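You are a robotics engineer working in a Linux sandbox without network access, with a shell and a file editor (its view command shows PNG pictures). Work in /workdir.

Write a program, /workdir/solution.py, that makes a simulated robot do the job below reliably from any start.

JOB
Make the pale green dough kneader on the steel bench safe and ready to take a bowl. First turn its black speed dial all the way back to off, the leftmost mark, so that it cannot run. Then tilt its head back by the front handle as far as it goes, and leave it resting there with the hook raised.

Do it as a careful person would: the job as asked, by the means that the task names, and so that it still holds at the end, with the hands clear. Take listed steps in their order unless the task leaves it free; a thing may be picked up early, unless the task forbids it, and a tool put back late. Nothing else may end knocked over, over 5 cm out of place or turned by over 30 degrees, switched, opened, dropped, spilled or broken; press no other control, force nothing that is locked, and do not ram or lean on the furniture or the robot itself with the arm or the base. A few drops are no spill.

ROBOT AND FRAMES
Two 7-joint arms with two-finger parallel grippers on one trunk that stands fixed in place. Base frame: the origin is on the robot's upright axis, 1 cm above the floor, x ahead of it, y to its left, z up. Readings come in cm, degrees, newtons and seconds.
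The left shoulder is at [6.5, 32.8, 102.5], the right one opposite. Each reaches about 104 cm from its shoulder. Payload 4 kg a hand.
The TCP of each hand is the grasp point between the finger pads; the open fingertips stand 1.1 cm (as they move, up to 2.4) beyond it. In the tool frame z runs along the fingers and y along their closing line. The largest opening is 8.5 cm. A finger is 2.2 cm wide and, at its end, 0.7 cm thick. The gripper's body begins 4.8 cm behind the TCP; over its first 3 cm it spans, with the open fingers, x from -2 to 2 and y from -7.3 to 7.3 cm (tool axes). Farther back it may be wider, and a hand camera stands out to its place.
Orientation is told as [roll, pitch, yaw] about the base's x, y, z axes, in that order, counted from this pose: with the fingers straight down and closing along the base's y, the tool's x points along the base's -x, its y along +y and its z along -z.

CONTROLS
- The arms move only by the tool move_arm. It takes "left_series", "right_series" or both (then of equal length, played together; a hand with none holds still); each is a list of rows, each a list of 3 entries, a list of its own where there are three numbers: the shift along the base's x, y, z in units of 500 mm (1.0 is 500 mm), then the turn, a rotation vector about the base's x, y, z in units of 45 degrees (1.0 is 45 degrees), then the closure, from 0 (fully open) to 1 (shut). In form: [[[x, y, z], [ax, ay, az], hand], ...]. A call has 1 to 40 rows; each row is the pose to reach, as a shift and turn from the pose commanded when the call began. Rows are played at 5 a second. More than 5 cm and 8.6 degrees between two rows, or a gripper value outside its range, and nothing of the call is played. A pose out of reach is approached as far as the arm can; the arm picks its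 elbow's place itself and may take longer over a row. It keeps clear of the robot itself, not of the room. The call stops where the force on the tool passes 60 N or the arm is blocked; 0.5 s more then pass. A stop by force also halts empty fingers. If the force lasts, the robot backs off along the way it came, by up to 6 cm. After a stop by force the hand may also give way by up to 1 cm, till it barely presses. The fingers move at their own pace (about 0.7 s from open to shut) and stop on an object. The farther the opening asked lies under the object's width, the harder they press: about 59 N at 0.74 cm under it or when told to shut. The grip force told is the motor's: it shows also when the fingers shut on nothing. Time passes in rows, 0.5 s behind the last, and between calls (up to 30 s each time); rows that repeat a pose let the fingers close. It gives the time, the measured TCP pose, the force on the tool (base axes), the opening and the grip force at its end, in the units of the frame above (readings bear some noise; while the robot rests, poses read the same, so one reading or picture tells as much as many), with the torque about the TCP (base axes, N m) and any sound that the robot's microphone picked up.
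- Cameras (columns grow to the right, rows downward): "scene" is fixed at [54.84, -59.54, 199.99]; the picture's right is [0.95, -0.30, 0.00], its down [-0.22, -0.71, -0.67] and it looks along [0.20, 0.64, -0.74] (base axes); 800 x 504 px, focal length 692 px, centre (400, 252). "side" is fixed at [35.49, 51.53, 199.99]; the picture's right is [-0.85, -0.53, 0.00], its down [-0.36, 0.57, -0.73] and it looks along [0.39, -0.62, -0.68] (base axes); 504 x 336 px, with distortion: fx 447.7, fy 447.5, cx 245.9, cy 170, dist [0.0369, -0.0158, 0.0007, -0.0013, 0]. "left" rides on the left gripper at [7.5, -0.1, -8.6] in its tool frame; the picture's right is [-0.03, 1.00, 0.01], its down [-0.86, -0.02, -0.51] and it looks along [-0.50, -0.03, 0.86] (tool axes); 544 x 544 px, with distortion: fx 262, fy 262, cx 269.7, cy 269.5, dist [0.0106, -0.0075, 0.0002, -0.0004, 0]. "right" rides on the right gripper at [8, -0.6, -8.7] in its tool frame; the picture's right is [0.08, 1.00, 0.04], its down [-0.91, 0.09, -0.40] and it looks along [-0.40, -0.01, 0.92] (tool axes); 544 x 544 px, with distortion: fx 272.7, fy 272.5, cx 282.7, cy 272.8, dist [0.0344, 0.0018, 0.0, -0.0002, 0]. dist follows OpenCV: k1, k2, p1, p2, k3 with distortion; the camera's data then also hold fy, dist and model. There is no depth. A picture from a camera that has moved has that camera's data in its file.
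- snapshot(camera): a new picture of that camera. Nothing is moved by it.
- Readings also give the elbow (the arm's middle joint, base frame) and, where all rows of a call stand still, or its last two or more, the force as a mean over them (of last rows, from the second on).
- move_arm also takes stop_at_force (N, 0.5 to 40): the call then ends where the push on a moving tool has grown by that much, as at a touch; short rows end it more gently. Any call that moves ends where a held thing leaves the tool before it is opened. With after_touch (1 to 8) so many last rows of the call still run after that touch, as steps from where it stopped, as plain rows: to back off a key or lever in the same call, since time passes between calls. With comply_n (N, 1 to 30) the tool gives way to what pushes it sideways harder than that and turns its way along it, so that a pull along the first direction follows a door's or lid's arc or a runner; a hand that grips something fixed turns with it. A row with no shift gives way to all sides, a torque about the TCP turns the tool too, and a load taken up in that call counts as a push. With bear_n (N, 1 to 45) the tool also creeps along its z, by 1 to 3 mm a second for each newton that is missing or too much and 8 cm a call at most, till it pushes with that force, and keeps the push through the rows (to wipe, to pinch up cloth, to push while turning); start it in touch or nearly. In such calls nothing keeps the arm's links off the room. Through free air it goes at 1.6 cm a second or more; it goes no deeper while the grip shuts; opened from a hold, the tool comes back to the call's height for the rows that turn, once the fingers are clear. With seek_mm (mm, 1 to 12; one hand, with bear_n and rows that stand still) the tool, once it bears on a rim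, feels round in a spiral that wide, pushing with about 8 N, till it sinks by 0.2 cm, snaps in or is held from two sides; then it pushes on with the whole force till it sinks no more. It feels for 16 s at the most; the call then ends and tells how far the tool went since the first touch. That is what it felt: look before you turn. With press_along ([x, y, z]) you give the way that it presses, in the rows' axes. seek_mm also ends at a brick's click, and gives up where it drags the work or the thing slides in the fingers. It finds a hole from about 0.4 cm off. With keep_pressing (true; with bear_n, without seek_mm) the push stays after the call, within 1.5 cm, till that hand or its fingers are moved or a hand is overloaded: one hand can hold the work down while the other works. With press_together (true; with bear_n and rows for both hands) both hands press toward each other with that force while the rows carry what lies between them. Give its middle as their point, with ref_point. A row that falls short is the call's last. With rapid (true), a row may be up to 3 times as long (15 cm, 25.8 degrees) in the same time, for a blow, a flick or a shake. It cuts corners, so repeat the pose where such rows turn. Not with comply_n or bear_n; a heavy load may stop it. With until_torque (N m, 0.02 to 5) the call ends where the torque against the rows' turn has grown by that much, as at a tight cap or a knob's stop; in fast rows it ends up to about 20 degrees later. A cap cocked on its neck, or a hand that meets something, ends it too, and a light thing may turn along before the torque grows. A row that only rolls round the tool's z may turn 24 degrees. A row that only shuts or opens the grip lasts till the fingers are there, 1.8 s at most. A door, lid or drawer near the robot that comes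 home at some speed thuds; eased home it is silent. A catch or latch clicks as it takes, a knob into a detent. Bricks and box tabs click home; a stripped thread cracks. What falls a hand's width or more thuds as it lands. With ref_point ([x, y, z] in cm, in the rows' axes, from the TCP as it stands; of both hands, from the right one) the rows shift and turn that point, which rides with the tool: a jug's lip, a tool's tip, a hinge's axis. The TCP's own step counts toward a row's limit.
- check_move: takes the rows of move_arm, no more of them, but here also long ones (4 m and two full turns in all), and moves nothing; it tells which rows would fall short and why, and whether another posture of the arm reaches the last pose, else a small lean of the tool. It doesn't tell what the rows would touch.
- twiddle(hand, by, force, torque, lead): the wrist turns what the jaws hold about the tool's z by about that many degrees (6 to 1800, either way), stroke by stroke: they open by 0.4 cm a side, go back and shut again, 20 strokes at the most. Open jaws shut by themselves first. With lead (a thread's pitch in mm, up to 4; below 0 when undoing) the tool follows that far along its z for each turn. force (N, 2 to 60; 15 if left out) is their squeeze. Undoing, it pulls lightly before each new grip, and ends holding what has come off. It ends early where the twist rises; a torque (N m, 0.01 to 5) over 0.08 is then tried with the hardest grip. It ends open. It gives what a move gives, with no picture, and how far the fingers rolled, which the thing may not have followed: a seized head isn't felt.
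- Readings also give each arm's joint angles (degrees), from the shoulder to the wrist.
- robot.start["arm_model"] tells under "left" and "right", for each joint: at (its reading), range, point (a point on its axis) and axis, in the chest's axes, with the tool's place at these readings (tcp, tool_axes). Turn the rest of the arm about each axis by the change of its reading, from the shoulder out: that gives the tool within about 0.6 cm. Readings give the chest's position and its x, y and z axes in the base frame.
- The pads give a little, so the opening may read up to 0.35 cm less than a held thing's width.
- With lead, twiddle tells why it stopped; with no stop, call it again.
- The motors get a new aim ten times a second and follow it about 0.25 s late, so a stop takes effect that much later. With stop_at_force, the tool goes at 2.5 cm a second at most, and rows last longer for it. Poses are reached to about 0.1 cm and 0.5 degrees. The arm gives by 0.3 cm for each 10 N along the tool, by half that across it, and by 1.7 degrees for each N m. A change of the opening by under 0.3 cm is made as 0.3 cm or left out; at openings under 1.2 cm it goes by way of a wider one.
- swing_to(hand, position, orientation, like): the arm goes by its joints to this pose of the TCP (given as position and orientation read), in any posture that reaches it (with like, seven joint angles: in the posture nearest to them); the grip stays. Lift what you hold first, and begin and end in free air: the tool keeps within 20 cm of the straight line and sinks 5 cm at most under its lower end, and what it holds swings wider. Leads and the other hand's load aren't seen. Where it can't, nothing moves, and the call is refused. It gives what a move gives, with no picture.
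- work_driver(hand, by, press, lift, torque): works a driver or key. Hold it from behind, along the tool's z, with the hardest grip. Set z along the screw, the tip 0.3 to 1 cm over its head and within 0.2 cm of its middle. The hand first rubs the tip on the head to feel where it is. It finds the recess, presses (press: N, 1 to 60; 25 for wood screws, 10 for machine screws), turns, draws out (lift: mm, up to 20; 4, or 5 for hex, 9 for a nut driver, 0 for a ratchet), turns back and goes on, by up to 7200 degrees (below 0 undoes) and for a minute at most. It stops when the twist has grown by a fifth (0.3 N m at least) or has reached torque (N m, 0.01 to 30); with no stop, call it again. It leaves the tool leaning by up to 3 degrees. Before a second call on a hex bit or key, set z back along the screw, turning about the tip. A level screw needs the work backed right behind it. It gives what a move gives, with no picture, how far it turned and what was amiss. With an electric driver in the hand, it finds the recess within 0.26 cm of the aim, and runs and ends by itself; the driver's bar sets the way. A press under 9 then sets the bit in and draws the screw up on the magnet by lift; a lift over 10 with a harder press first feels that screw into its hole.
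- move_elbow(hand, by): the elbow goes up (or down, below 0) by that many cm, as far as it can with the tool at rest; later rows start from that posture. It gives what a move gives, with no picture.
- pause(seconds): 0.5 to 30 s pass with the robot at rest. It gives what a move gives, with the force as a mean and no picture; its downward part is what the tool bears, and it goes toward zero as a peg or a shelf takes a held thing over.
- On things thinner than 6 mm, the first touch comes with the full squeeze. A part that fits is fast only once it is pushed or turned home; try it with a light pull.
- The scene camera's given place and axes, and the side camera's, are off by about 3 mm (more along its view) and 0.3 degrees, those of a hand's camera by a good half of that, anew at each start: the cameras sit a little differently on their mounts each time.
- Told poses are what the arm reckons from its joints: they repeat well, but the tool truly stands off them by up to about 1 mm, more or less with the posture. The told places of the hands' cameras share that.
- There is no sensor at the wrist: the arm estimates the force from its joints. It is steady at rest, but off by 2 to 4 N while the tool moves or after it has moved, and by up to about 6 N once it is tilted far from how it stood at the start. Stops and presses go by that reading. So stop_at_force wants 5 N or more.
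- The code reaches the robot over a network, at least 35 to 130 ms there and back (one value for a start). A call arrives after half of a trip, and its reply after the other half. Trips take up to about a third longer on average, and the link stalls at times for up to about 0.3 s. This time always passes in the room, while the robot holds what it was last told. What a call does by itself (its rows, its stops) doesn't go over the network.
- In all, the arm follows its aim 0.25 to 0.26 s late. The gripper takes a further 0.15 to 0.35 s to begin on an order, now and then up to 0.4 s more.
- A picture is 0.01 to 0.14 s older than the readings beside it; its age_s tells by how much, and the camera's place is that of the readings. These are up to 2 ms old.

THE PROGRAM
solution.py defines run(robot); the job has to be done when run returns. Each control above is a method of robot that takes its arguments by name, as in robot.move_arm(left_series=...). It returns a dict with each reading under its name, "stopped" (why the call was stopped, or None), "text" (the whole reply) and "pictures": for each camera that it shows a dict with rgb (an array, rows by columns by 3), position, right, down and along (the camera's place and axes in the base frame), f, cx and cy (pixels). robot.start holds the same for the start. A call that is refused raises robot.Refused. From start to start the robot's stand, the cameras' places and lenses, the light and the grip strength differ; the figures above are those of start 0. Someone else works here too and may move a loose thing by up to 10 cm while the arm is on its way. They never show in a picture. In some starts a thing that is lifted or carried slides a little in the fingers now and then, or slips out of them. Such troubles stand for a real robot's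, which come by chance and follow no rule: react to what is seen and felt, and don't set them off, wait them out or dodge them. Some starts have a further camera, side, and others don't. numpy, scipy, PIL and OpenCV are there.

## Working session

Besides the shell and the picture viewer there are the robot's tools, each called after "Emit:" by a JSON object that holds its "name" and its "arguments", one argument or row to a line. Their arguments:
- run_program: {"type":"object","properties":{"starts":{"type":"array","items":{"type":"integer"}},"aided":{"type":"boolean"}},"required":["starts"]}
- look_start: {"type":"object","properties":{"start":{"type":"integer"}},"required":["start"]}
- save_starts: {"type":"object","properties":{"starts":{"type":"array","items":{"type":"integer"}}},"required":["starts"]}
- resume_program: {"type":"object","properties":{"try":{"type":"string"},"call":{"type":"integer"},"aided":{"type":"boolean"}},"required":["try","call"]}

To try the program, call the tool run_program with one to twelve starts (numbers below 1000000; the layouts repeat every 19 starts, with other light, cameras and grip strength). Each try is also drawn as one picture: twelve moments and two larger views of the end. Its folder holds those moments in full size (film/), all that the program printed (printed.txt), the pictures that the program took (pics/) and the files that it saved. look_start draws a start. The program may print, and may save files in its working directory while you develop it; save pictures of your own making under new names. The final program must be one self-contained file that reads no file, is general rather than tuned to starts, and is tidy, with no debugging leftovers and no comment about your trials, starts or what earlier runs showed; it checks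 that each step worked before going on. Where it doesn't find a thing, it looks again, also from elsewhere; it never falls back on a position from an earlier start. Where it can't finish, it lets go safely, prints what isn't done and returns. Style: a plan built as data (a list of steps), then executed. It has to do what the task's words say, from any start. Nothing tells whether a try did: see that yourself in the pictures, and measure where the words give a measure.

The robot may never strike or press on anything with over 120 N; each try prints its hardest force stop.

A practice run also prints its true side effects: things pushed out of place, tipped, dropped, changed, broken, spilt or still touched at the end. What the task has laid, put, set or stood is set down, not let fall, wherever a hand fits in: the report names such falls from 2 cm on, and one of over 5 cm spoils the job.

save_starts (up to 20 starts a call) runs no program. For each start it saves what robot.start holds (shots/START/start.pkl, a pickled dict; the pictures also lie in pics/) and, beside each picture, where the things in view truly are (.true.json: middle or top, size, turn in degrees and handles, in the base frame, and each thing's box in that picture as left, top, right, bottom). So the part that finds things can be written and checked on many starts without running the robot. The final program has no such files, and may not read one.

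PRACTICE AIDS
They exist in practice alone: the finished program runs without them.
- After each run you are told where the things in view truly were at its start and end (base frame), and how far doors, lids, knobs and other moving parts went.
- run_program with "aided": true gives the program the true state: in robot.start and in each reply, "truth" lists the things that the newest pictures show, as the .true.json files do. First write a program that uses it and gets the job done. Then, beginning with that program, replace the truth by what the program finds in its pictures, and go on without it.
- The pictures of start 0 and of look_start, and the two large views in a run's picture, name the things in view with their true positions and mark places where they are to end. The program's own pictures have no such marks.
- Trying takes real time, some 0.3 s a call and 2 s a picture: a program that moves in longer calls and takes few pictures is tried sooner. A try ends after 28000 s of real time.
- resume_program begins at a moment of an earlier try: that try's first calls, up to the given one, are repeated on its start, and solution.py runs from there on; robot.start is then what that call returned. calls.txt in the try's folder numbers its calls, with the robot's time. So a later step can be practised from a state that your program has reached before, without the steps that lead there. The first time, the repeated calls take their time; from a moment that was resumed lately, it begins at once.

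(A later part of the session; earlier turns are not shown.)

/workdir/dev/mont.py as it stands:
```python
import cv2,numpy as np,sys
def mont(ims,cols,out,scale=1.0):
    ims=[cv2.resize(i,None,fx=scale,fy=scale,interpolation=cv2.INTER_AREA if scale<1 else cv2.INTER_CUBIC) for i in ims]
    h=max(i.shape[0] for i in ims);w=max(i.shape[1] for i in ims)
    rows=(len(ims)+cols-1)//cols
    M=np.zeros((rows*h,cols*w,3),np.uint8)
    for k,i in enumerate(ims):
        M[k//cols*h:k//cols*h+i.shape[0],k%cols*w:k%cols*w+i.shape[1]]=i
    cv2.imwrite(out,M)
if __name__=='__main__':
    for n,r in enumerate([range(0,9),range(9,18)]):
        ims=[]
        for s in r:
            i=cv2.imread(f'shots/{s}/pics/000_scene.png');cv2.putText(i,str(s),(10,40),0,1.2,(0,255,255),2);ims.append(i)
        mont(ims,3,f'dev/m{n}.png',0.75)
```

View /workdir/dev/a.png

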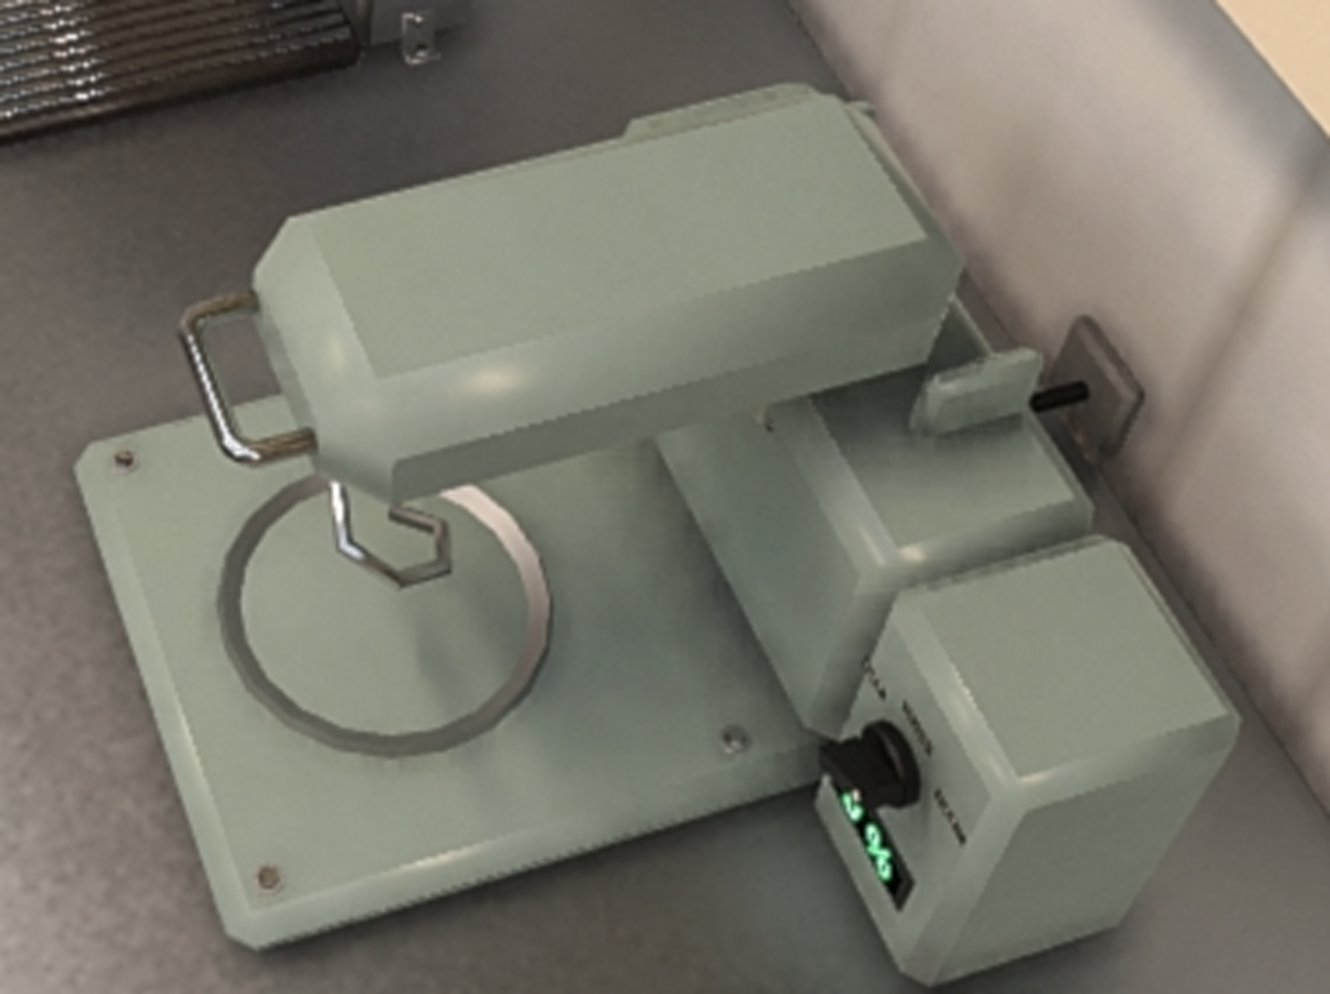

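View /workdir/dev/b.png

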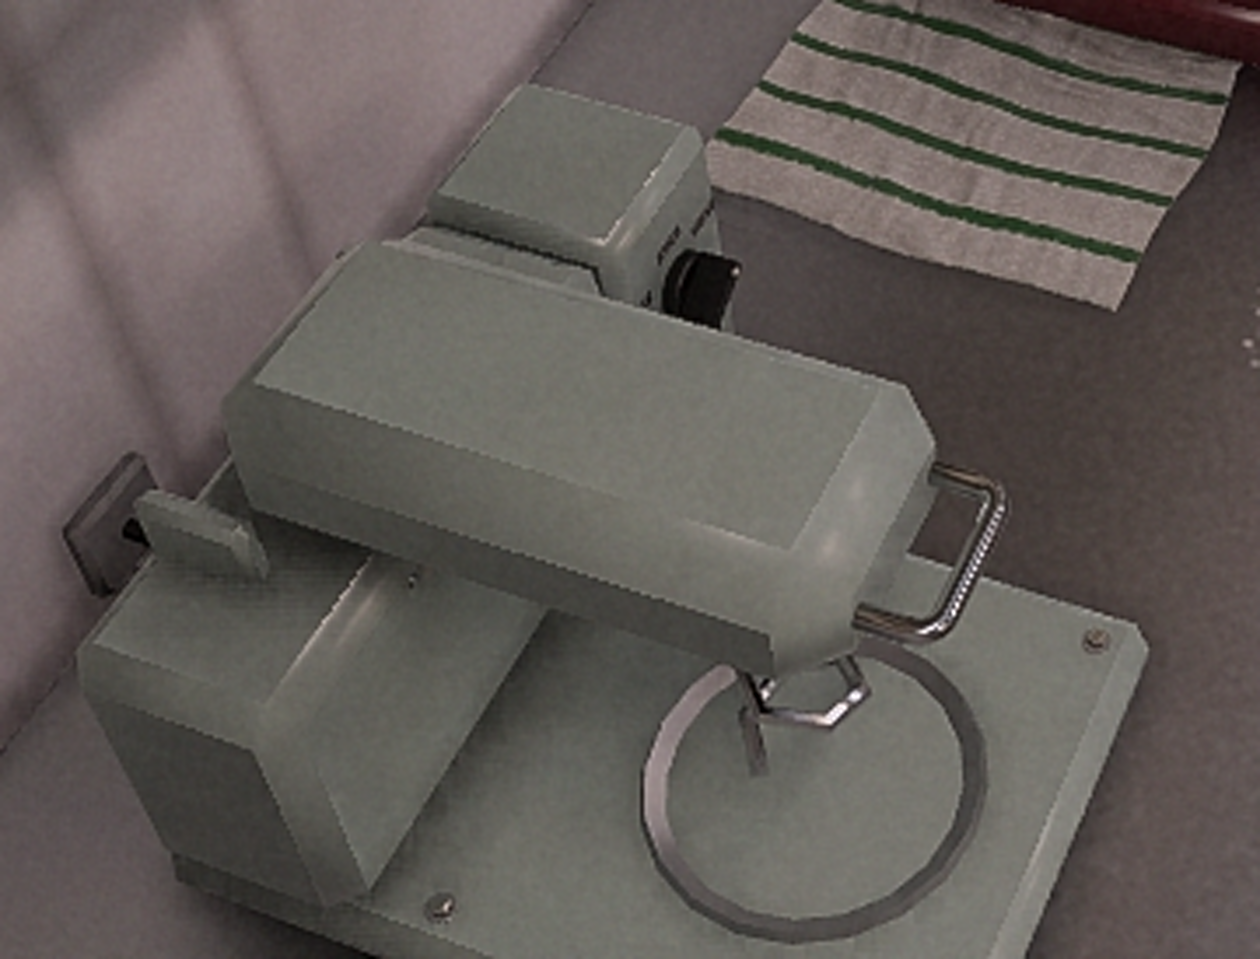

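```bash
cd /workdir; cat > dev/kin.py <<'E'
import numpy as np, pickle, json
from scipy.spatial.transform import Rotation as Rot
from scipy.optimize import least_squares
def load(s): return pickle.load(open(f'/workdir/shots/{s}/start.pkl','rb'))
def truth(s):
    t=json.load(open(f'/workdir/shots/{s}/pics/000_scene.true.json'))['things']
    return {x['name']:x for x in t}
def frame(s):
    t=truth(s);h=t['kneader head'];d=t['kneader speed dial']
    P=np.array([h['pivot'],h['handles'][0],h['centre'],d['pivot'],d['centre'],d['handles'][0]])
    Q=np.array([[0,0,0],[-34.5,0,4.5],[-15.7,0,4.2],[-8,-20,-8.5],[-9.3,-20,-8.5],[-10.3,-20,-8.5]])
    r=least_squares(lambda p:(Rot.from_euler('z',p[3]).apply(Q)+p[:3]-P).ravel(),[108,0,108,0])
    return r.x,np.abs(r.fun).max()
if __name__=='__main__':
    for s in range(19):
        p,e=frame(s)
        top=Rot.from_euler('z',p[3]).apply(Rot.from_euler('y',55,degrees=True).apply([-34.5,0,4.5]))+p[:3]
        print(s,p[:3].round(1),np.degrees(p[3]).round(1),round(e,2),top.round(1),[np.linalg.norm(top-[6.5,y,102.5]).round(1) for y in (32.8,-32.8)])
E
python3 dev/kin.py; python3 -c "
import cv2
i=cv2.imread('shots/1/pics/000_scene.png')[260:504,60:300];j=cv2.imread('shots/13/pics/000_scene.png')[50:294,0:240];k=cv2.imread('shots/10/pics/000_scene.png')[60:304,560:800]
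import numpy as np
cv2.imwrite('dev/a.png',cv2.resize(np.hstack([i,j,k]),None,fx=2.5,fy=2.5,interpolation=cv2.INTER_CUBIC))"
```

```text
0 [108.3   1.  108.5] 0.0 0.0 [ 92.2   1.  139.3] [np.float64(98.6), np.float64(99.2)]
1 [108.9  15.9 110.1] 6.7 0.05 [ 92.9  14.  140.9] [np.float64(96.4), np.float64(105.5)]
2 [110.5  -1.7 110.2] -1.7 0.04 [ 94.4  -1.2 141. ] [np.float64(101.8), np.float64(101.0)]
3 [112.5  -0.9 109.4] -2.9 0.05 [ 9.640e+01 -1.000e-01  1.403e+02] [np.float64(102.9), np.float64(102.9)]
4 [106.1  11.8 108.7] 3.8 0.05 [ 90.   10.7 139.5] [np.float64(94.0), np.float64(101.2)]
5 [107.7  13.1 110.1] 5.4 0.05 [ 91.7  11.6 140.9] [np.float64(95.9), np.float64(103.5)]
6 [108.6   9.7 109.7] 2.2 0.08 [ 92.5   9.1 140.6] [np.float64(97.0), np.float64(103.0)]
7 [110.8   1.8 108.9] -2.2 0.06 [ 94.8   2.4 139.7] [np.float64(100.5), np.float64(102.0)]
8 [107.5 -11.2 108.9] -6.8 0.05 [ 91.5  -9.3 139.7] [np.float64(101.9), np.float64(95.8)]
9 [110.4  12.5 109.2] 1.5 0.04 [ 94.3  12.1 140. ] [np.float64(97.7), np.float64(105.5)]
10 [112.4  -2.4 108.5] -1.5 0.06 [ 96.3  -2.  139.3] [np.float64(103.1), np.float64(101.9)]
11 [109.7   8.6 110.2] 4.0 0.03 [ 93.6   7.5 141. ] [np.float64(98.6), np.float64(103.4)]
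12 [109.6  18.3 109.9] 6.2 0.06 [ 93.6  16.5 140.7] [np.float64(96.5), np.float64(107.1)]
13 [109.9  -5.9 110.1] -6.8 0.08 [ 93.9  -4.  141. ] [np.float64(102.3), np.float64(99.7)]
14 [108.8  -0.9 109.1] -3.8 0.08 [ 92.7   0.2 140. ] [np.float64(99.5), np.float64(99.6)]
15 [109.9   8.2 109.5] 4.0 0.03 [ 93.8   7.1 140.3] [np.float64(98.6), np.float64(103.2)]
16 [109.8  20.4 109.3] 6.9 0.04 [ 93.8  18.5 140.1] [np.float64(96.2), np.float64(108.0)]
17 [109.   -7.4 109.8] -6.6 0.08 [ 93.   -5.6 140.6] [np.float64(102.0), np.float64(98.3)]
18 [110.7  -0.4 110.4] -2.9 0.04 [ 94.6   0.4 141.2] [np.float64(101.5), np.float64(101.8)]
```

View /workdir/dev/a.png

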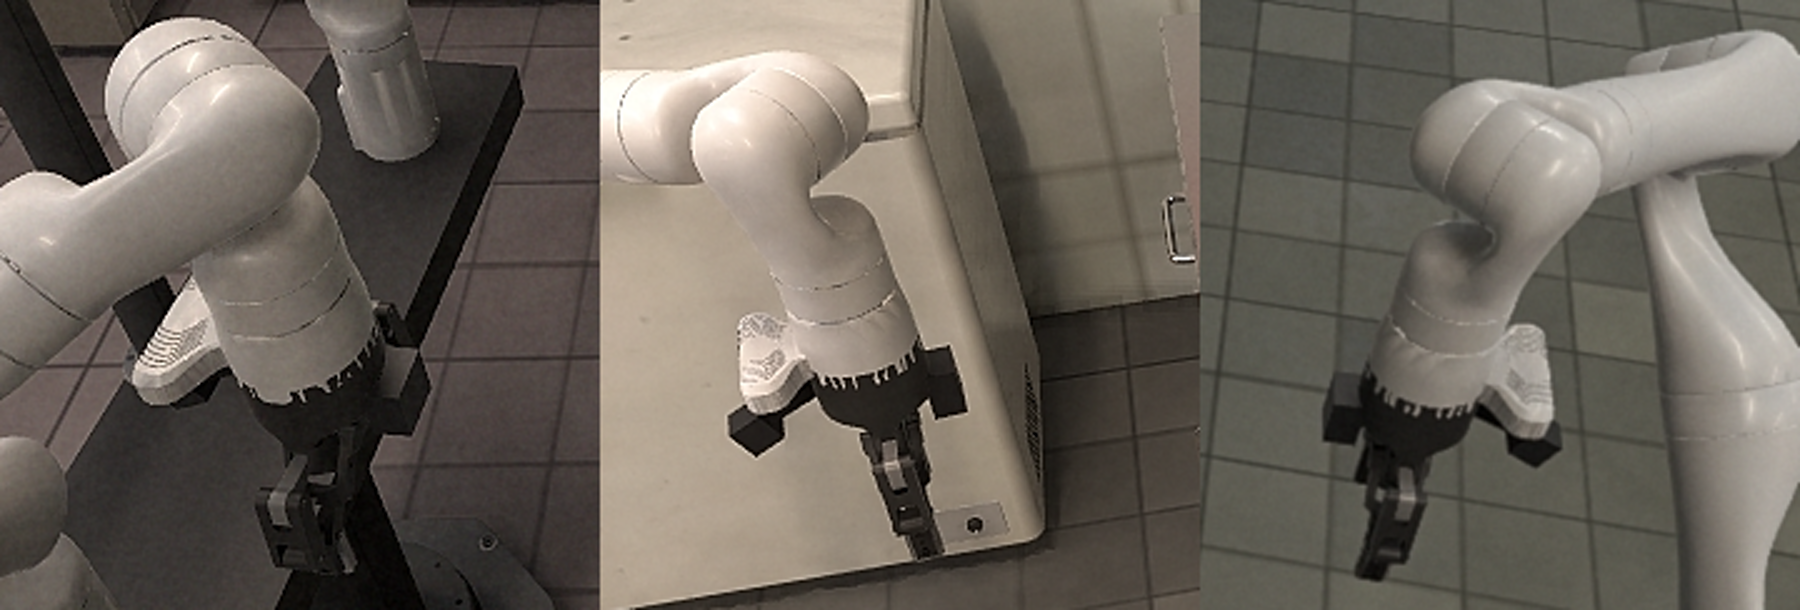

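```bash
cd /workdir; cat >> dev/kin.py <<'E'
def fk(m,chest,q):
    R=np.eye(3);t=np.zeros(3);pts=[]
    for p,a,d in zip(np.array(m['point']),np.array(m['axis']),np.radians(np.array(q)-m['at'])):
        pts.append(R@p+t+chest)
        r=Rot.from_rotvec(a/np.linalg.norm(a)*d).as_matrix()
        t=t+R@(p-r@p);R=R@r
    return R@m['tcp']+t+chest,R@np.array(m['tool_axes']).T,np.array(pts)
def tool(yaw,down,roll):
    # z ahead, x up at zero; roll about z (clockwise seen from behind)
    B=np.array([[0,0,1],[0,-1,0],[1,0,0]],float).T
    return Rot.from_euler('ZYX',[yaw,down,roll],degrees=True).as_matrix()@B
def ik(m,chest,p,R,q0,w=0.002):
    lo,hi=np.array(m['range']).T
    def f(q):
        a,b,_=fk(m,chest,q)
        return np.r_[a-p,30*Rot.from_matrix(b@R.T).as_rotvec(),w*(q-q0)]
    r=least_squares(f,np.clip(q0,lo+1,hi-1),bounds=(lo,hi))
    return r.x,np.linalg.norm(r.fun[:6])
E
cat > dev/t1.py <<'E'
from kin import *
np.set_printoptions(precision=1,suppress=True,linewidth=200)
s=load(0);c=np.array(s['chest position'])
for h,sg in (('right',-1),('left',1)):
    m=s['arm_model'][h]
    print(h,fk(m,c,[0]*7))
    for q0 in ([0,30,0,90,0,-30,90],[0,30,0,90,0,-30,-90],[150,-60,90,90,90,40,0],[150,-60,160,90,0,-30,0]):
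      for p,R in (([60,sg*25,120],tool(-sg*15,0,0)),([80,sg*20,100],tool(0,0,0)),([98,sg*19,100],tool(0,0,0))):
        q,e=ik(m,c,np.array(p),R,np.array(q0,float))
        print(p,q,round(e,2),fk(m,c,q)[2][3])
for k in range(19):
    s=load(k);print(s['left_joint angles'],s['right_joint angles'],s['chest position'])
E
cd dev; python3 t1.py
```

```text
right (array([  6. , -32.9, 206.9]), array([[-1., -0., -0.],
       [ 0., -1., -0.],
       [-0., -0.,  1.]]), array([[  6. , -33. ,  89.6],
       [  6. , -33.5, 102.5],
       [  6. , -34.2, 123.5],
       [  6. , -33.5, 144.6],
       [  6. , -32.9, 165.4],
       [  6. , -32.9, 176. ],
       [  6. , -32.9, 192.7]]))
[60, -25, 120] [-10.8   6.2 -11.4 134.7  18.6 -51.9 -10.5] 0.0 [ 10.2 -34.4 144.3]
[80, -20, 100] [ -3.6  56.6 -31.3 105.2 -13.9 -74.6  30.2] 0.0 [ 40.9 -35.8 125.9]
[98, -19, 100] [ -0.1  69.7 -30.5  63.  -13.9 -46.1  38.6] 0.0 [ 45.4 -33.7 117.4]
[60, -25, 120] [  3.2   5.6   3.8 135.1  19.9 -52.5 -12.8] 0.0 [ 10.2 -33.3 144.3]
[80, -20, 100] [ 40.5  56.3  36.7 107.  -18.2 -59.4 -21.6] 0.0 [ 33.2 -10.6 125.5]
[98, -19, 100] [ 32.9  72.5  47.9  65.  -20.1 -31.  -28.6] 0.0 [ 40.2 -11.7 114.7]
[60, -25, 120] [134.9 -81.7  50.1 136.2 142.2  85.8 -70.4] 0.0 [ 35.9 -61.9 109.1]
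[80, -20, 100] [ 158.9  -70.5  120.6  107.5  175.    79.5 -124.6] 0.01 [ 43.4 -45.8 117.1]
[98, -19, 100] [ 168.5  -77.9  122.7   65.3  175.    49.2 -121.2] 0.01 [ 46.5 -39.7 111.8]
[60, -25, 120] [150.   -5.7 153.8 135.9  24.  -52.6 -12.5] 0.0 [ 10.3 -33.4 144.4]
[80, -20, 100] [175.  -55.3 151.5 107.  -11.7 -73.9  26.9] 0.0 [ 40.5 -34.3 126.7]
[98, -19, 100] [175.  -70.7 143.3  64.9 -10.  -46.8  41.6] 0.0 [ 45.6 -34.8 116.7]
left (array([  6. ,  32.9, 206.9]), array([[-1.,  0., -0.],
       [-0., -1., -0.],
       [-0., -0.,  1.]]), array([[  6. ,  33. ,  89.6],
       [  6. ,  33.6, 102.5],
       [  6. ,  34.2, 123.5],
       [  6. ,  33.6, 144.6],
       [  6. ,  32.9, 165.4],
       [  6. ,  32.9, 176. ],
       [  6. ,  32.9, 192.7]]))
[60, 25, 120] [-10.8   6.1 -11.3 134.7  18.5 -51.9 -10.4] 0.0 [ 10.2  34.4 144.3]
[80, 20, 100] [ -3.6  56.6 -31.3 105.3 -13.9 -74.6  30.2] 0.0 [ 40.9  35.8 125.9]
[98, 19, 100] [ -0.1  69.7 -30.5  63.  -14.  -46.1  38.6] 0.0 [ 45.4  33.7 117.4]
[60, 25, 120] [  3.2   5.6   3.8 135.1  19.8 -52.5 -12.7] 0.0 [ 10.2  33.3 144.4]
[80, 20, 100] [ 40.6  56.3  36.7 107.1 -18.2 -59.4 -21.6] 0.0 [ 33.2  10.6 125.5]
[98, 19, 100] [ 33.   72.5  47.9  65.  -20.1 -31.  -28.6] 0.0 [ 40.2  11.7 114.7]
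[60, 25, 120] [134.9 -81.7  50.2 136.2 142.2  85.9 -70.5] 0.0 [ 35.9  61.9 109.1]
[80, 20, 100] [ 158.9  -70.5  120.5  107.5  175.    79.6 -124.5] 0.01 [ 43.4  45.8 117. ]
[98, 19, 100] [ 168.5  -77.9  122.7   65.2  175.    49.2 -121.1] 0.01 [ 46.5  39.7 111.8]
[60, 25, 120] [150.1  -5.6 153.8 135.9  23.9 -52.6 -12.4] 0.0 [ 10.2  33.4 144.4]
[80, 20, 100] [175.  -55.3 151.4 107.  -11.7 -73.9  26.9] 0.0 [ 40.5  34.3 126.7]
[98, 19, 100] [175.  -70.7 143.2  64.9 -10.1 -46.8  41.7] 0.0 [ 45.6  34.8 116.7]
[109.0, -33.3, 66.4, 92.9, 30.8, 100.1, 139.5] [116.8, -42.0, 60.0, 92.7, 37.4, 107.4, 128.2] [0.02, 0.01, 102.48]
[109.1, -33.3, 66.5, 92.8, 30.8, 100.2, 139.5] [116.9, -42.0, 60.1, 92.7, 37.4, 107.4, 128.2] [0.01, -0.01, 102.47]
[109.1, -33.3, 66.6, 92.8, 30.7, 100.1, 139.5] [116.8, -42.0, 60.0, 92.7, 37.4, 107.4, 128.2] [-0.01, 0.01, 102.49]
[109.1, -33.2, 66.5, 92.8, 30.8, 100.2, 139.5] [116.9, -42.0, 60.0, 92.7, 37.4, 107.4, 128.2] [0.01, 0.01, 102.47]
[109.2, -33.2, 66.6, 92.8, 30.8, 100.1, 139.5] [116.8, -42.0, 60.0, 92.7, 37.4, 107.4, 128.2] [0.0, 0.01, 102.48]
[109.1, -33.3, 66.5, 92.8, 30.7, 100.2, 139.5] [116.8, -42.0, 60.0, 92.7, 37.4, 107.3, 128.2] [-0.0, 0.01, 102.48]
[109.1, -33.2, 66.6, 92.8, 30.7, 100.2, 139.5] [117.0, -42.0, 60.0, 92.7, 37.4, 107.4, 128.2] [0.01, -0.0, 102.48]
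[109.1, -33.3, 66.6, 92.8, 30.8, 100.1, 139.5] [116.8, -42.0, 60.0, 92.8, 37.3, 107.4, 128.3] [0.03, -0.02, 102.48]
[109.0, -33.3, 66.5, 92.8, 30.7, 100.1, 139.6] [116.8, -42.1, 60.0, 92.7, 37.3, 107.4, 128.2] [-0.01, -0.01, 102.48]
[109.1, -33.3, 66.6, 92.8, 30.8, 100.2, 139.4] [116.8, -42.0, 60.0, 92.8, 37.4, 107.4, 128.2] [-0.01, -0.0, 102.47]
[109.1, -33.3, 66.5, 92.8, 30.7, 100.2, 139.5] [116.9, -42.0, 60.1, 92.8, 37.4, 107.4, 128.1] [0.0, -0.01, 102.45]
[109.1, -33.3, 66.6, 92.8, 30.7, 100.1, 139.4] [116.9, -42.0, 60.0, 92.7, 37.4, 107.5, 128.2] [0.0, 0.01, 102.47]
[109.1, -33.3, 66.5, 92.8, 30.7, 100.1, 139.5] [116.9, -42.0, 60.0, 92.7, 37.5, 107.4, 128.2] [-0.02, 0.01, 102.48]
[109.0, -33.3, 66.5, 92.8, 30.7, 100.1, 139.5] [116.9, -42.1, 60.1, 92.7, 37.4, 107.4, 128.1] [-0.01, -0.01, 102.47]
[109.1, -33.3, 66.6, 92.8, 30.7, 100.1, 139.5] [116.9, -42.0, 60.0, 92.7, 37.4, 107.4, 128.2] [-0.01, -0.0, 102.46]
[109.0, -33.3, 66.6, 92.8, 30.8, 100.2, 139.5] [116.9, -42.1, 59.8, 92.8, 37.4, 107.4, 128.1] [-0.0, 0.02, 102.46]
[109.1, -33.3, 66.5, 92.8, 30.7, 100.2, 139.5] [116.9, -42.2, 60.1, 92.4, 37.2, 107.7, 128.1] [-0.01, -0.0, 102.47]
[109.1, -33.3, 66.6, 92.8, 30.8, 100.1, 139.5] [116.9, -42.0, 60.0, 92.7, 37.4, 107.4, 128.2] [0.0, 0.0, 102.48]
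[109.1, -33.3, 66.6, 92.8, 30.8, 100.2, 139.5] [116.8, -42.0, 60.0, 92.7, 37.4, 107.4, 128.2] [-0.01, 0.0, 102.49]
```

```bash
cd /workdir; cat > dev/base.py <<'E'
import numpy as np, pickle
from scipy.spatial.transform import Rotation as Rot
DOWN=np.diag([-1.,1,-1])
def tool(yaw,down,roll):
    B=np.array([[0,0,1],[0,-1,0],[1,0,0]],float).T
    return Rot.from_euler('ZYX',[yaw,down,roll],degrees=True).as_matrix()@B
def rpy(R): return Rot.from_matrix(R@DOWN).as_euler('xyz',degrees=True).tolist()
class A:
    def __init__(s,robot):
        s.r=robot;s.last=robot.start;s.grip={'left':0.,'right':0.};s.n=0
    def pose(s,h):
        return np.array(s.last[h+'_position'],float),Rot.from_euler('xyz',s.last[h+'_orientation'],degrees=True).as_matrix()@DOWN
    def note(s,r,h,tag=''):
        s.last=r
        print(tag,'t',r.get('clock'),'stop',r.get('stopped'),*[f'{k}={r.get(h+"_"+k)}' for k in ('position','orientation','force','wrist_torque','grip_width','finger_force','joint angles')],{k:v for k,v in r.items() if 'sound' in k})
        return r
    def rows(s,h,poses,grip=None):
        p0,R0=s.pose(h)
        if grip is not None: s.grip[h]=grip
        return [[((p-p0)/50).tolist(),(Rot.from_matrix(R@R0.T).as_rotvec(degrees=True)/45).tolist(),s.grip[h]] for p,R in poses]
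    def go(s,h,p,R,grip=None,step=3.,turn=7.,tag='go',**kw):
        p=np.array(p,float);p0,R0=s.pose(h);w=Rot.from_matrix(R@R0.T).as_rotvec()
        n=int(max(1,np.ceil(np.linalg.norm(p-p0)/step),np.ceil(np.degrees(np.linalg.norm(w))/turn)));n=min(n,40)
        ps=[(p0+(p-p0)*k/n,Rot.from_rotvec(w*k/n).as_matrix()@R0) for k in range(1,n+1)]
        return s.note(s.r.move_arm(**{h+'_series':s.rows(h,ps,grip)},**kw),h,tag)
    def swing(s,h,p,R,like):
        return s.note(s.r.swing_to(hand=h,position=list(map(float,p)),orientation=rpy(R),like=like),h,'swing')
    def snap(s,c,name):
        r=s.r.snapshot(camera=c);pickle.dump(r['pictures'][c],open(f'{name}.pkl','wb'));return r
def kframe(truth):
    t={x['name']:x for x in (truth['things'] if isinstance(truth,dict) else truth)}
    h=t['kneader head'];d=t['kneader speed dial']
    v=np.array(d['pivot'])-h['pivot'];yaw=np.degrees(np.arctan2(v[1],v[0])-np.arctan2(-20,-8))
    return np.array(h['pivot']),yaw
E
cat dev/base.py > solution.py; cat >> solution.py <<'E'
def run(robot):
    a=A(robot);print(robot.start['truth'])
    o,yaw=kframe(robot.start['truth']);K=Rot.from_euler('z',yaw,degrees=True).as_matrix()
    W=lambda *p:o+K@np.array(p,float)
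    r=a.swing('right',[58,-22,122],tool(20,20,0),[5,5,0,125,0,-20,0]);print(r['text'],r.keys())
    r=a.snap('right','r0');print(r['text'],r.keys())
    a.swing('left',[58,27,122],tool(-30,20,0),[5,5,0,125,0,-20,0]);a.snap('left','l0')
    a.snap('scene','s0')
    r=a.go('right',W(-35,-20,0),tool(yaw,10,0));print(r['text'],r.keys(),r['pictures'].keys());a.snap('right','r1')
    a.go('right',W(-22,-20,-8.5),tool(yaw,0,0));a.snap('right','r2')
    a.go('right',W(-15,-20,-8.5),tool(yaw,0,0));a.snap('right','r3');a.snap('scene','s1');a.snap('left','l1')
    a.go('right',W(-16,-20,-8.5),tool(yaw,0,60),grip=0.65);a.snap('right','r4');a.snap('scene','s2')
    a.go('right',W(-35,-22,0),tool(yaw,10,0),grip=0)
    a.go('right',W(-38,-16,5),tool(yaw+50,5,0));a.snap('right','r5')
    a.go('right',[55,-30,122],tool(10,20,0))
    a.go('left',W(-46,0,5),tool(yaw,5,0));a.snap('left','l2')
    a.go('left',W(-42,0,14),tool(yaw,35,0));a.snap('left','l3')
    a.go('left',W(-44,16,8),tool(yaw-20,15,0))
    a.go('left',W(-38,16,5),tool(yaw-50,5,0));a.snap('left','l4')
E
```

```text
(no output)
```

Emit:
{"name": "run_program", "arguments": {
  "starts": [0],
  "aided": true
}}

```text
start 0: the program ran to its end; ended at 46 s after 27 calls; force stops 0; side effects: kneader head was not taken as far as it goes; picture: runs/002_start0/film.png
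truly, at the start (base frame, cm): kneader speed dial middle [99.0, -19.0, 100.0], turned to 120.0 degrees (shut 0.0, open 120.0); kneader head middle [92.6, 1.0, 112.7], turned to -0.0 degrees (shut 0.0, open 55.0); water doser key middle [77.5, 46.0, 121.5], slid to -0.0 (shut 0.0, open 0.4)
truly, at the end (base frame, cm): kneader speed dial middle [99.0, -19.0, 100.0], turned to 120.0 degrees (shut 0.0, open 120.0); kneader head middle [92.6, 1.0, 112.7], turned to -0.0 degrees (shut 0.0, open 55.0); dough hook middle [83.6, 1.1, 99.3], turned to -0.0 degrees (shut 0.0, open 360.0); water doser key middle [77.5, 46.0, 121.5], slid to -0.0 (shut 0.0, open 0.4); water doser dial middle [77.0, 58.0, 120.0], turned to 0.0 degrees (shut 0.0, open 120.0); sieve drawer middle [70.1, 1.0, 72.6], slid to -0.0 (shut 0.0, open 36.8)
truly, parts that move: kneader speed dial turns from 0 (shut) to 120 (open) degrees: 120 at the start, 120 to 120 on the way, 120 at the end; kneader head turns from 0 (shut) to 55 (open) degrees: -0 at the start, -0 to -0 on the way, -0 at the end; water doser key slides from 0 (shut) to 4 (open) mm: -0 at the start, -0 to -0 on the way, -0 at the end; dough hook turns from 0 (shut) to 360 (open) degrees: -0 at the start, -0 to -0 on the way, -0 at the end; water doser dial turns from 0 (shut) to 120 (open) degrees: 0 at the start, 0 to 0 on the way, 0 at the end; sieve drawer slides from 0 (shut) to 368 (open) mm: -0 at the start, -0 to -0 on the way, -0 at the end
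_joint angles', 'right_elbow', "right joints allow a turn about the tool's z of", 'chest position', 'chest axes', 'truth', 'pictures']) dict_keys([])
go t 18.4 stop None position=[86.28, -19.09, 99.94] orientation=[4.8, 90.0, -175.4] force=[1.9, -0.2, 0.6] wrist_torque=[-0.2, -0.02, -0.1] grip_width=8.53 finger_force=0.1 joint angles=[50.1, 72.9, 64.3, 94.1, -13.6, -43.2, -50.7] {}
go t 19.7 stop None position=[93.29, -19.05, 100.0] orientation=[19.1, 89.8, -160.6] force=[1.8, -0.8, 0.3] wrist_torque=[-0.12, -0.18, 0.02] grip_width=8.53 finger_force=0.2 joint angles=[43.0, 76.0, 64.2, 78.2, -13.2, -34.8, -50.9] {}
go t 23.0 stop None position=[92.4, -18.85, 99.96] orientation=[-89.9, 30.1, 90.0] force=[2.5, 1.0, 0.0] wrist_torque=[-0.07, -0.21, -0.37] grip_width=2.92 finger_force=0.0 joint angles=[34.2, 65.0, 38.6, 79.7, -19.4, -41.5, -80.6] {}
go t 25.6 stop None position=[73.2, -21.03, 108.47] orientation=[0.2, 80.0, -179.6] force=[3.0, 0.2, 0.2] wrist_torque=[-0.16, -0.02, -0.08] grip_width=8.53 finger_force=0.0 joint angles=[61.0, 44.2, 66.7, 117.0, 7.9, -39.4, -45.7] {}
go t 27.8 stop None position=[70.34, -14.98, 113.59] orientation=[-0.1, 85.1, -130.3] force=[3.0, 1.0, 0.8] wrist_torque=[-0.13, -0.08, 0.11] grip_width=8.53 finger_force=0.1 joint angles=[26.2, 40.3, 52.4, 103.5, 57.0, -89.1, -55.7] {}
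go t 31.3 stop None position=[55.09, -29.99, 121.97] orientation=[-0.4, 69.8, -170.3] force=[1.9, -0.4, 0.4] wrist_torque=[-0.1, 0.12, -0.11] grip_width=8.53 finger_force=0.1 joint angles=[41.3, -17.1, 34.8, 123.4, 48.9, 1.5, -39.1] {}
go t 37.2 stop None position=[62.35, 1.04, 113.52] orientation=[2.8, 85.0, -176.9] force=[-1.3, -0.6, 2.4] wrist_torque=[0.02, 0.21, 0.33] grip_width=8.53 finger_force=0.0 joint angles=[95.8, 46.2, 71.7, 111.2, -56.7, -22.6, 5.3] {}
go t 40.2 stop None position=[66.26, 0.98, 122.5] orientation=[-0.4, 55.0, 179.6] force=[-0.6, -1.0, 1.8] wrist_torque=[0.12, 0.35, 0.12] grip_width=8.53 finger_force=0.0 joint angles=[83.3, 46.0, 96.8, 71.6, -46.0, 52.5, -2.6] {}
go t 44.0 stop None position=[64.28, 16.94, 116.49] orientation=[0.4, 74.8, 160.4] force=[-1.7, -1.0, 0.6] wrist_torque=[0.18, 0.19, 0.32] grip_width=8.53 finger_force=0.0 joint angles=[-10.6, 9.8, -24.3, 119.3, 14.0, -23.1, -7.3] {}
go t 45.7 stop None position=[70.27, 17.05, 113.51] orientation=[-0.3, 85.1, 129.6] force=[-1.2, -0.2, 1.7] wrist_torque=[0.09, 0.52, 0.15] grip_width=8.53 finger_force=0.0 joint angles=[-34.8, 38.7, -38.5, 100.5, 80.4, -45.3, -37.2] {}
```

```bash
cd /workdir; ls runs/002_start0 runs/002_start0/*/; head -c 6000 runs/002_start0/printed.txt; cat runs/002_start0/calls.txt | head -30
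```

```text
runs/002_start0:
calls.txt
film
film.png
l0.pkl
l1.pkl
l2.pkl
l3.pkl
l4.pkl
pics
printed.txt
r0.pkl
r1.pkl
r2.pkl
r3.pkl
r4.pkl
r5.pkl
s0.pkl
s1.pkl
s2.pkl
solution.py

runs/002_start0/film/:
00_0s.png
01_8s.png
02_13s.png
03_13s.png
04_18s.png
05_20s.png
06_20s.png
07_23s.png
08_31s.png
09_37s.png
10_44s.png
11_46s.png

runs/002_start0/pics/:
000_left.json
000_left.png
000_right.json
000_right.png
000_scene.json
000_scene.png
000_side.json
000_side.png
003_right.json
003_right.png
006_left.json
006_left.png
007_scene.json
007_scene.png
009_right.json
009_right.png
012_right.json
012_right.png
014_right.json
014_right.png
015_scene.json
015_scene.png
016_left.json
016_left.png
018_right.json
018_right.png
019_scene.json
019_scene.png
022_right.json
022_right.png
027_left.json
027_left.png
029_left.json
029_left.png
033_left.json
033_left.png
[{'name': 'kneader speed dial', 'centre': [99.0, -19.0, 100.0], 'handles': [[98.0, -19.0, 100.0]], 'moves': 'turns', 'axis': [1.0, 0.0, 0.0], 'pivot': [100.3, -19.0, 100.0], 'now': 120.0, 'shut_open': [0.0, 120.0]}, {'name': 'kneader head', 'centre': [92.6, 1.0, 112.7], 'handles': [[73.8, 1.0, 113.0]], 'moves': 'turns', 'axis': [0.0, 1.0, 0.0], 'pivot': [108.3, 1.0, 108.5], 'now': -0.0, 'shut_open': [0.0, 55.0]}, {'name': 'water doser key', 'centre': [77.5, 46.0, 121.5], 'handles': [[77.1, 46.0, 121.5]], 'moves': 'slides', 'axis': [1.0, 0.0, 0.0], 'now': -0.0, 'shut_open': [0.0, 0.4]}]
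swing t 7.9 stop None position=[57.98, -22.01, 122.02] orientation=[0.3, 70.1, -159.6] force=[2.4, 1.3, 0.8] wrist_torque=[-0.34, 0.13, -0.15] grip_width=8.53 finger_force=0.0 joint angles=[69.4, -14.7, 54.6, 119.4, 18.9, -0.3, -6.1] {}
clock: 7.9
left_position: [37.35, 33.54, 112.91]
left_orientation: [-0.1, -0.1, -0.1]
left_force: [0.4, 0.2, -0.2]
left_wrist_torque: [-0.01, 0.25, 0.06]
left_grip_width: 8.53
left_finger_force: 0.0
left_joint angles: [109.0, -33.3, 66.4, 92.9, 30.8, 100.1, 139.5]
left_elbow: [14.2, 54.09, 137.99]
right_position: [57.98, -22.01, 122.02]
right_orientation: [0.3, 70.1, -159.6]
right_force: [2.4, 1.3, 0.8]
right_wrist_torque: [-0.34, 0.13, -0.15]
right_grip_width: 8.53
right_finger_force: 0.0
right_joint angles: [69.4, -14.7, 54.6, 119.4, 18.9, -0.3, -6.1]
right_elbow: [3.21, -42.82, 143.29]
chest position: [0.02, 0.01, 102.48]
chest axes: [[1.0, 0.0, 0.0], [0.0, 1.0, 0.0], [0.0, 0.0, 1.0]] dict_keys(['stopped', 'text', 'clock', 'left_position', 'left_orientation', 'left_force', 'left_wrist_torque', 'left_grip_width', 'left_finger_force', 'left_joint angles', 'left_elbow', 'right_position', 'right_orientation', 'right_force', 'right_wrist_torque', 'right_grip_width', 'right_finger_force', 'right_joint angles', 'right_elbow', 'chest position', 'chest axes', 'truth', 'pictures'])
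taken dict_keys(['stopped', 'text', 'taken', 'truth', 'pictures'])
swing t 13.0 stop None position=[57.98, 27.05, 122.03] orientation=[0.4, 70.1, 150.2] force=[-1.0, -0.7, 0.4] wrist_torque=[-0.06, 0.08, 0.26] grip_width=8.53 finger_force=0.0 joint angles=[79.8, -25.9, 72.6, 115.2, -43.5, 14.0, 73.3] {}
go t 16.5 stop None position=[73.3, -18.98, 108.55] orientation=[-1.5, 80.1, 178.3] force=[3.7, -1.1, 1.5] wrist_torque=[-0.07, 0.11, 0.0] grip_width=8.53 finger_force=0.0 joint angles=[64.4, 46.3, 68.7, 115.5, 6.1, -36.4, -47.6] {}
clock: 16.5
left_position: [57.98, 27.02, 122.02]
left_orientation: [0.2, 70.1, 150.1]
left_force: [-1.1, 0.1, 0.5]
left_wrist_torque: [0.1, 0.26, 0.22]
left_grip_width: 8.53
left_finger_force: 0.2
left_joint angles: [79.8, -25.9, 72.6, 115.2, -43.5, 14.0, 73.3]
left_elbow: [3.79, 50.7, 140.6]
right_position: [73.3, -18.98, 108.55]
right_orientation: [-1.5, 80.1, 178.3]
right_force: [3.7, -1.1, 1.5]
right_wrist_torque: [-0.07, 0.11, 0.0]
right_grip_width: 8.53
right_finger_force: 0.0
right_joint angles: [64.4, 46.3, 68.7, 115.5, 6.1, -36.4, -47.6]
right_elbow: [20.21, -5.6, 131.11]
right joints allow a turn about the tool's z of: [350.0, -350.0]
chest position: [0.02, 0.01, 102.48]
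chest axes: [[1.0, 0.0, 0.0], [0.0, 1.0, 0.0], [0.0, 0.0, 1.0]] dict_keys(['stopped', 'text', 'clock', 'left_position', 'left_orientation', 'left_force', 'left_wrist_torque', 'left_grip_width', 'left_finger_force', 'left_joint angles', 'left_elbow', 'right_position', 'right_orientation', 'right_force', 'right_wrist_torque', 'right_grip_width', 'right_finger_force', 'right_joint angles', 'right_elbow', "right joints allow a turn about the tool's z of", 'chest position', 'chest axes', 'truth', 'pictures']) dict_keys([])
go t 18.4 stop None position=[86.28, -19.09, 99.94] orientation=[4.8, 90.0, -175.4] force=[1.9, -0.2, 0.6] wrist_torque=[-0.2, -0.02, -0.1] grip_width=8.53 finger_force=0.1 joint angles=[50.1, 72.9, 64.3, 94.1, -13.6, -43.2, -50.7] {}
go t 19.7 stop None position=[93.29, -19.05, 100.0] orientation=[19.1, 89.8, -160.6] force=[1.8, -0.8, 0.3] wrist_torque=[-0.12, -0.18, 0.02] grip_width=8.53 finger_force=0.2 joint angles=[43.0, 76.0, 64.2, 78.2, -13.2, -34.8, -50.9] {}
go t 23.0 stop None position=[92.4, -18.85, 99.96] orientation=[-89.9, 30.1, 90.0] force=[2.5, 1.0, 0.0] wrist_torque=[-0.07, -0.21, -0.37] grip_width=2.92 finger_force=0.0 joint angles=[34.2, 65.0, 38.6, 79.7, -19.4, -41.5, -80.6] {}
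go t 25.6 stop None position=[73.2, -21.03, 108.47] orientation=[0.2, 80.0, -179.6] force=[3.0, 0.2, 0.2] wrist_torque=[-0.16, -0.02, -0.08] grip_width=8.53 finger_force=0.0 joint angles=[61.0, 44.2, 66.7, 117.0, 7.9, -39.4, -45.7] {}
go t 27.8 stop None position=[70.34, -14.98, 113.59] orientation=[-0.1, 85.1, -130.3] force=[3.0, 1.0, 0.8] wrist_torque=[-0.13, -0.08, 0.11] grip_width=8.53 finger_force=0.1 joint angles=[26.2, 40.3, 52.4, 103.5, 57.0, -89.1, -55.7] {}
go t 31.3 stop None position=[55.09, -29.99, 121.97] orientation=[-0.4, 69.8, -170.3] force=[1.9, -0.4, 0.4] wrist_torque=[-0.1, 0.12, -0.11] grip_width=8.53 finger_force=0.1 joint angles=[41.3, -17.1, 34.8, 123.4, 48.9, 1.5, -39.1] {}
go t 37.2 stop None position=[62.35, 1.04, 113.52] orientation=[2.8, 85.0, -176.9] force=[-1.3, -0.6, 2.4] wrist_torque=[0.02, 0.21, 0.33] grip_width=8.53 finger_force=0.0 joint angles=[95.8, 46.2, 71.7, 111.2, -56.7, -22.6, 5.3] {}
go t 40.2 stop None position=[66.26, 0.98, 122.5] orientation=[-0.4, 55.0, 179.6] force=[-0.6, -1.0, 1.8] wrist_torque=[0.12, 0.35, 0.12] grip_width=8.53 finger_force=0.0 joint angles=[83.3, 46.0, 96.8, 71.6, -46.0, 52.5, -2.6] {}
go t 44.0 stop None position=[64.28, 16.94, 116.49] orientation=[0.4, 74.8, 160.4] force=[-1.7, -1.0, 0.6] wrist_torque=[0.18, 0.19, 0.32] grip_width=8.53 finger_force=0.0 joint angles=[-10.6, 9.8, -24.3, 119.3, 14.0, -23.1, -7.3] {}
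go t 45.7 stop None position=[70.27, 17.05, 113.51] orientation=[-0.3, 85.1, 129.6] force=[-1.2, -0.2, 1.7] wrist_torque=[0.09, 0.52, 0.15] grip_width=8.53 finger_force=0.0 joint angles=[-34.8, 38.7, -38.5, 100.51 7.9 s swing_to
2 8.0 s snapshot
3 13.0 s swing_to
4 13.1 s snapshot
5 13.2 s snapshot
6 16.5 s move_arm
7 16.5 s snapshot
8 18.4 s move_arm
9 18.5 s snapshot
10 19.7 s move_arm
11 19.7 s snapshot
12 19.8 s snapshot
13 19.9 s snapshot
14 23.0 s move_arm
15 23.0 s snapshot
16 23.1 s snapshot
17 25.6 s move_arm
18 27.8 s move_arm
19 27.9 s snapshot
20 31.3 s move_arm
21 37.2 s move_arm
22 37.3 s snapshot
23 40.2 s move_arm
24 40.2 s snapshot
25 44.0 s move_arm
26 45.7 s move_arm
27 45.8 s snapshot
```

View /workdir/runs/002_start0/film.png

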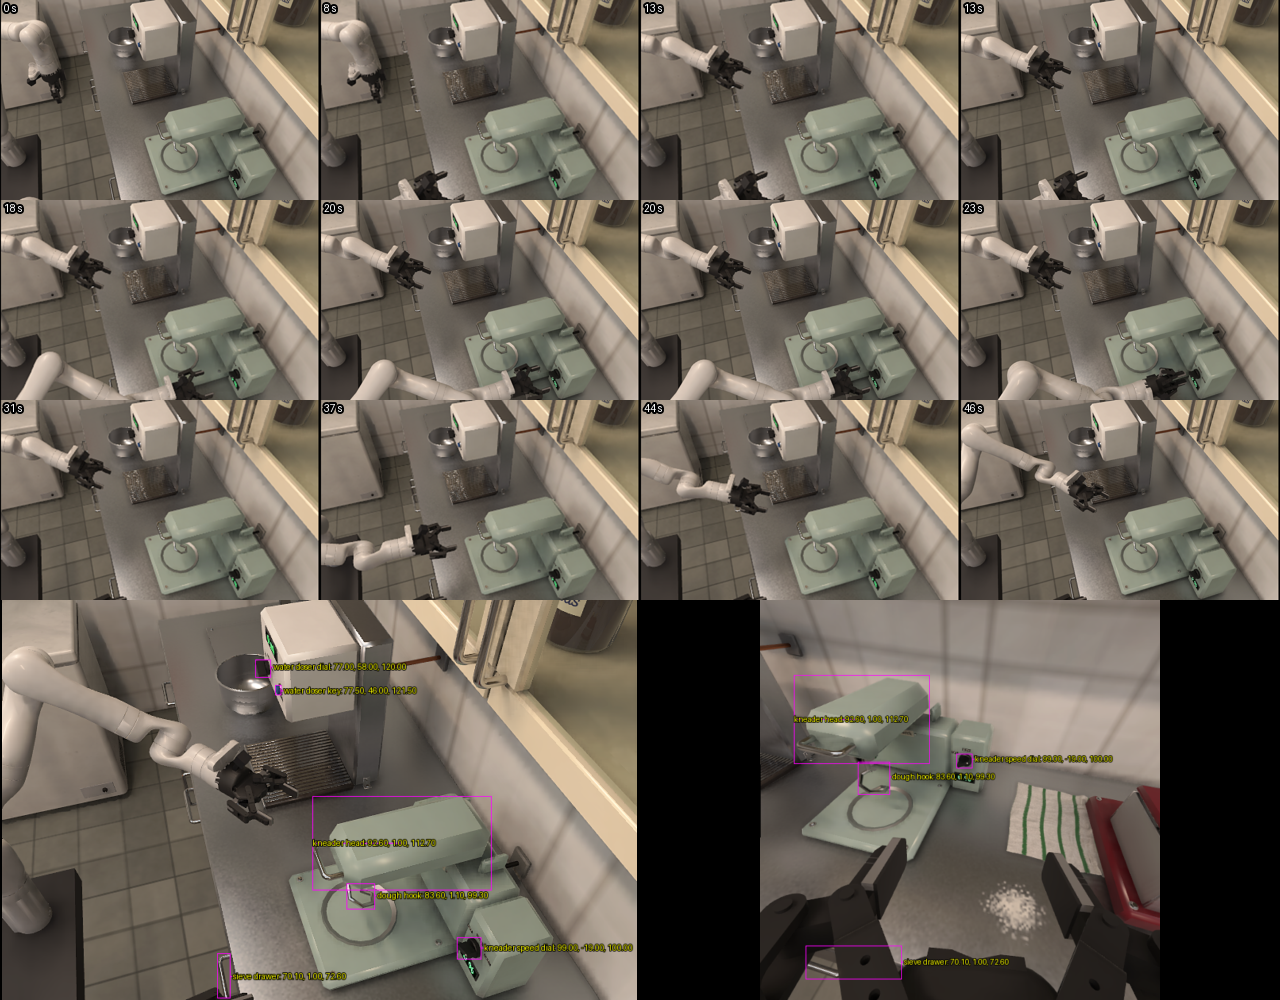

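```bash
cd /workdir; python3 -c "
import sys;sys.path.insert(0,'dev')
from mont import *
import pickle
L=lambda n:pickle.load(open(f'runs/002_start0/{n}.pkl','rb'))['rgb'][...,::-1].copy()
mont([L(f'r{i}') for i in range(6)],3,'dev/a.png',1.1)
mont([L(f'l{i}') for i in range(5)],3,'dev/b.png',1.1)
"
```

```text
(no output)
```

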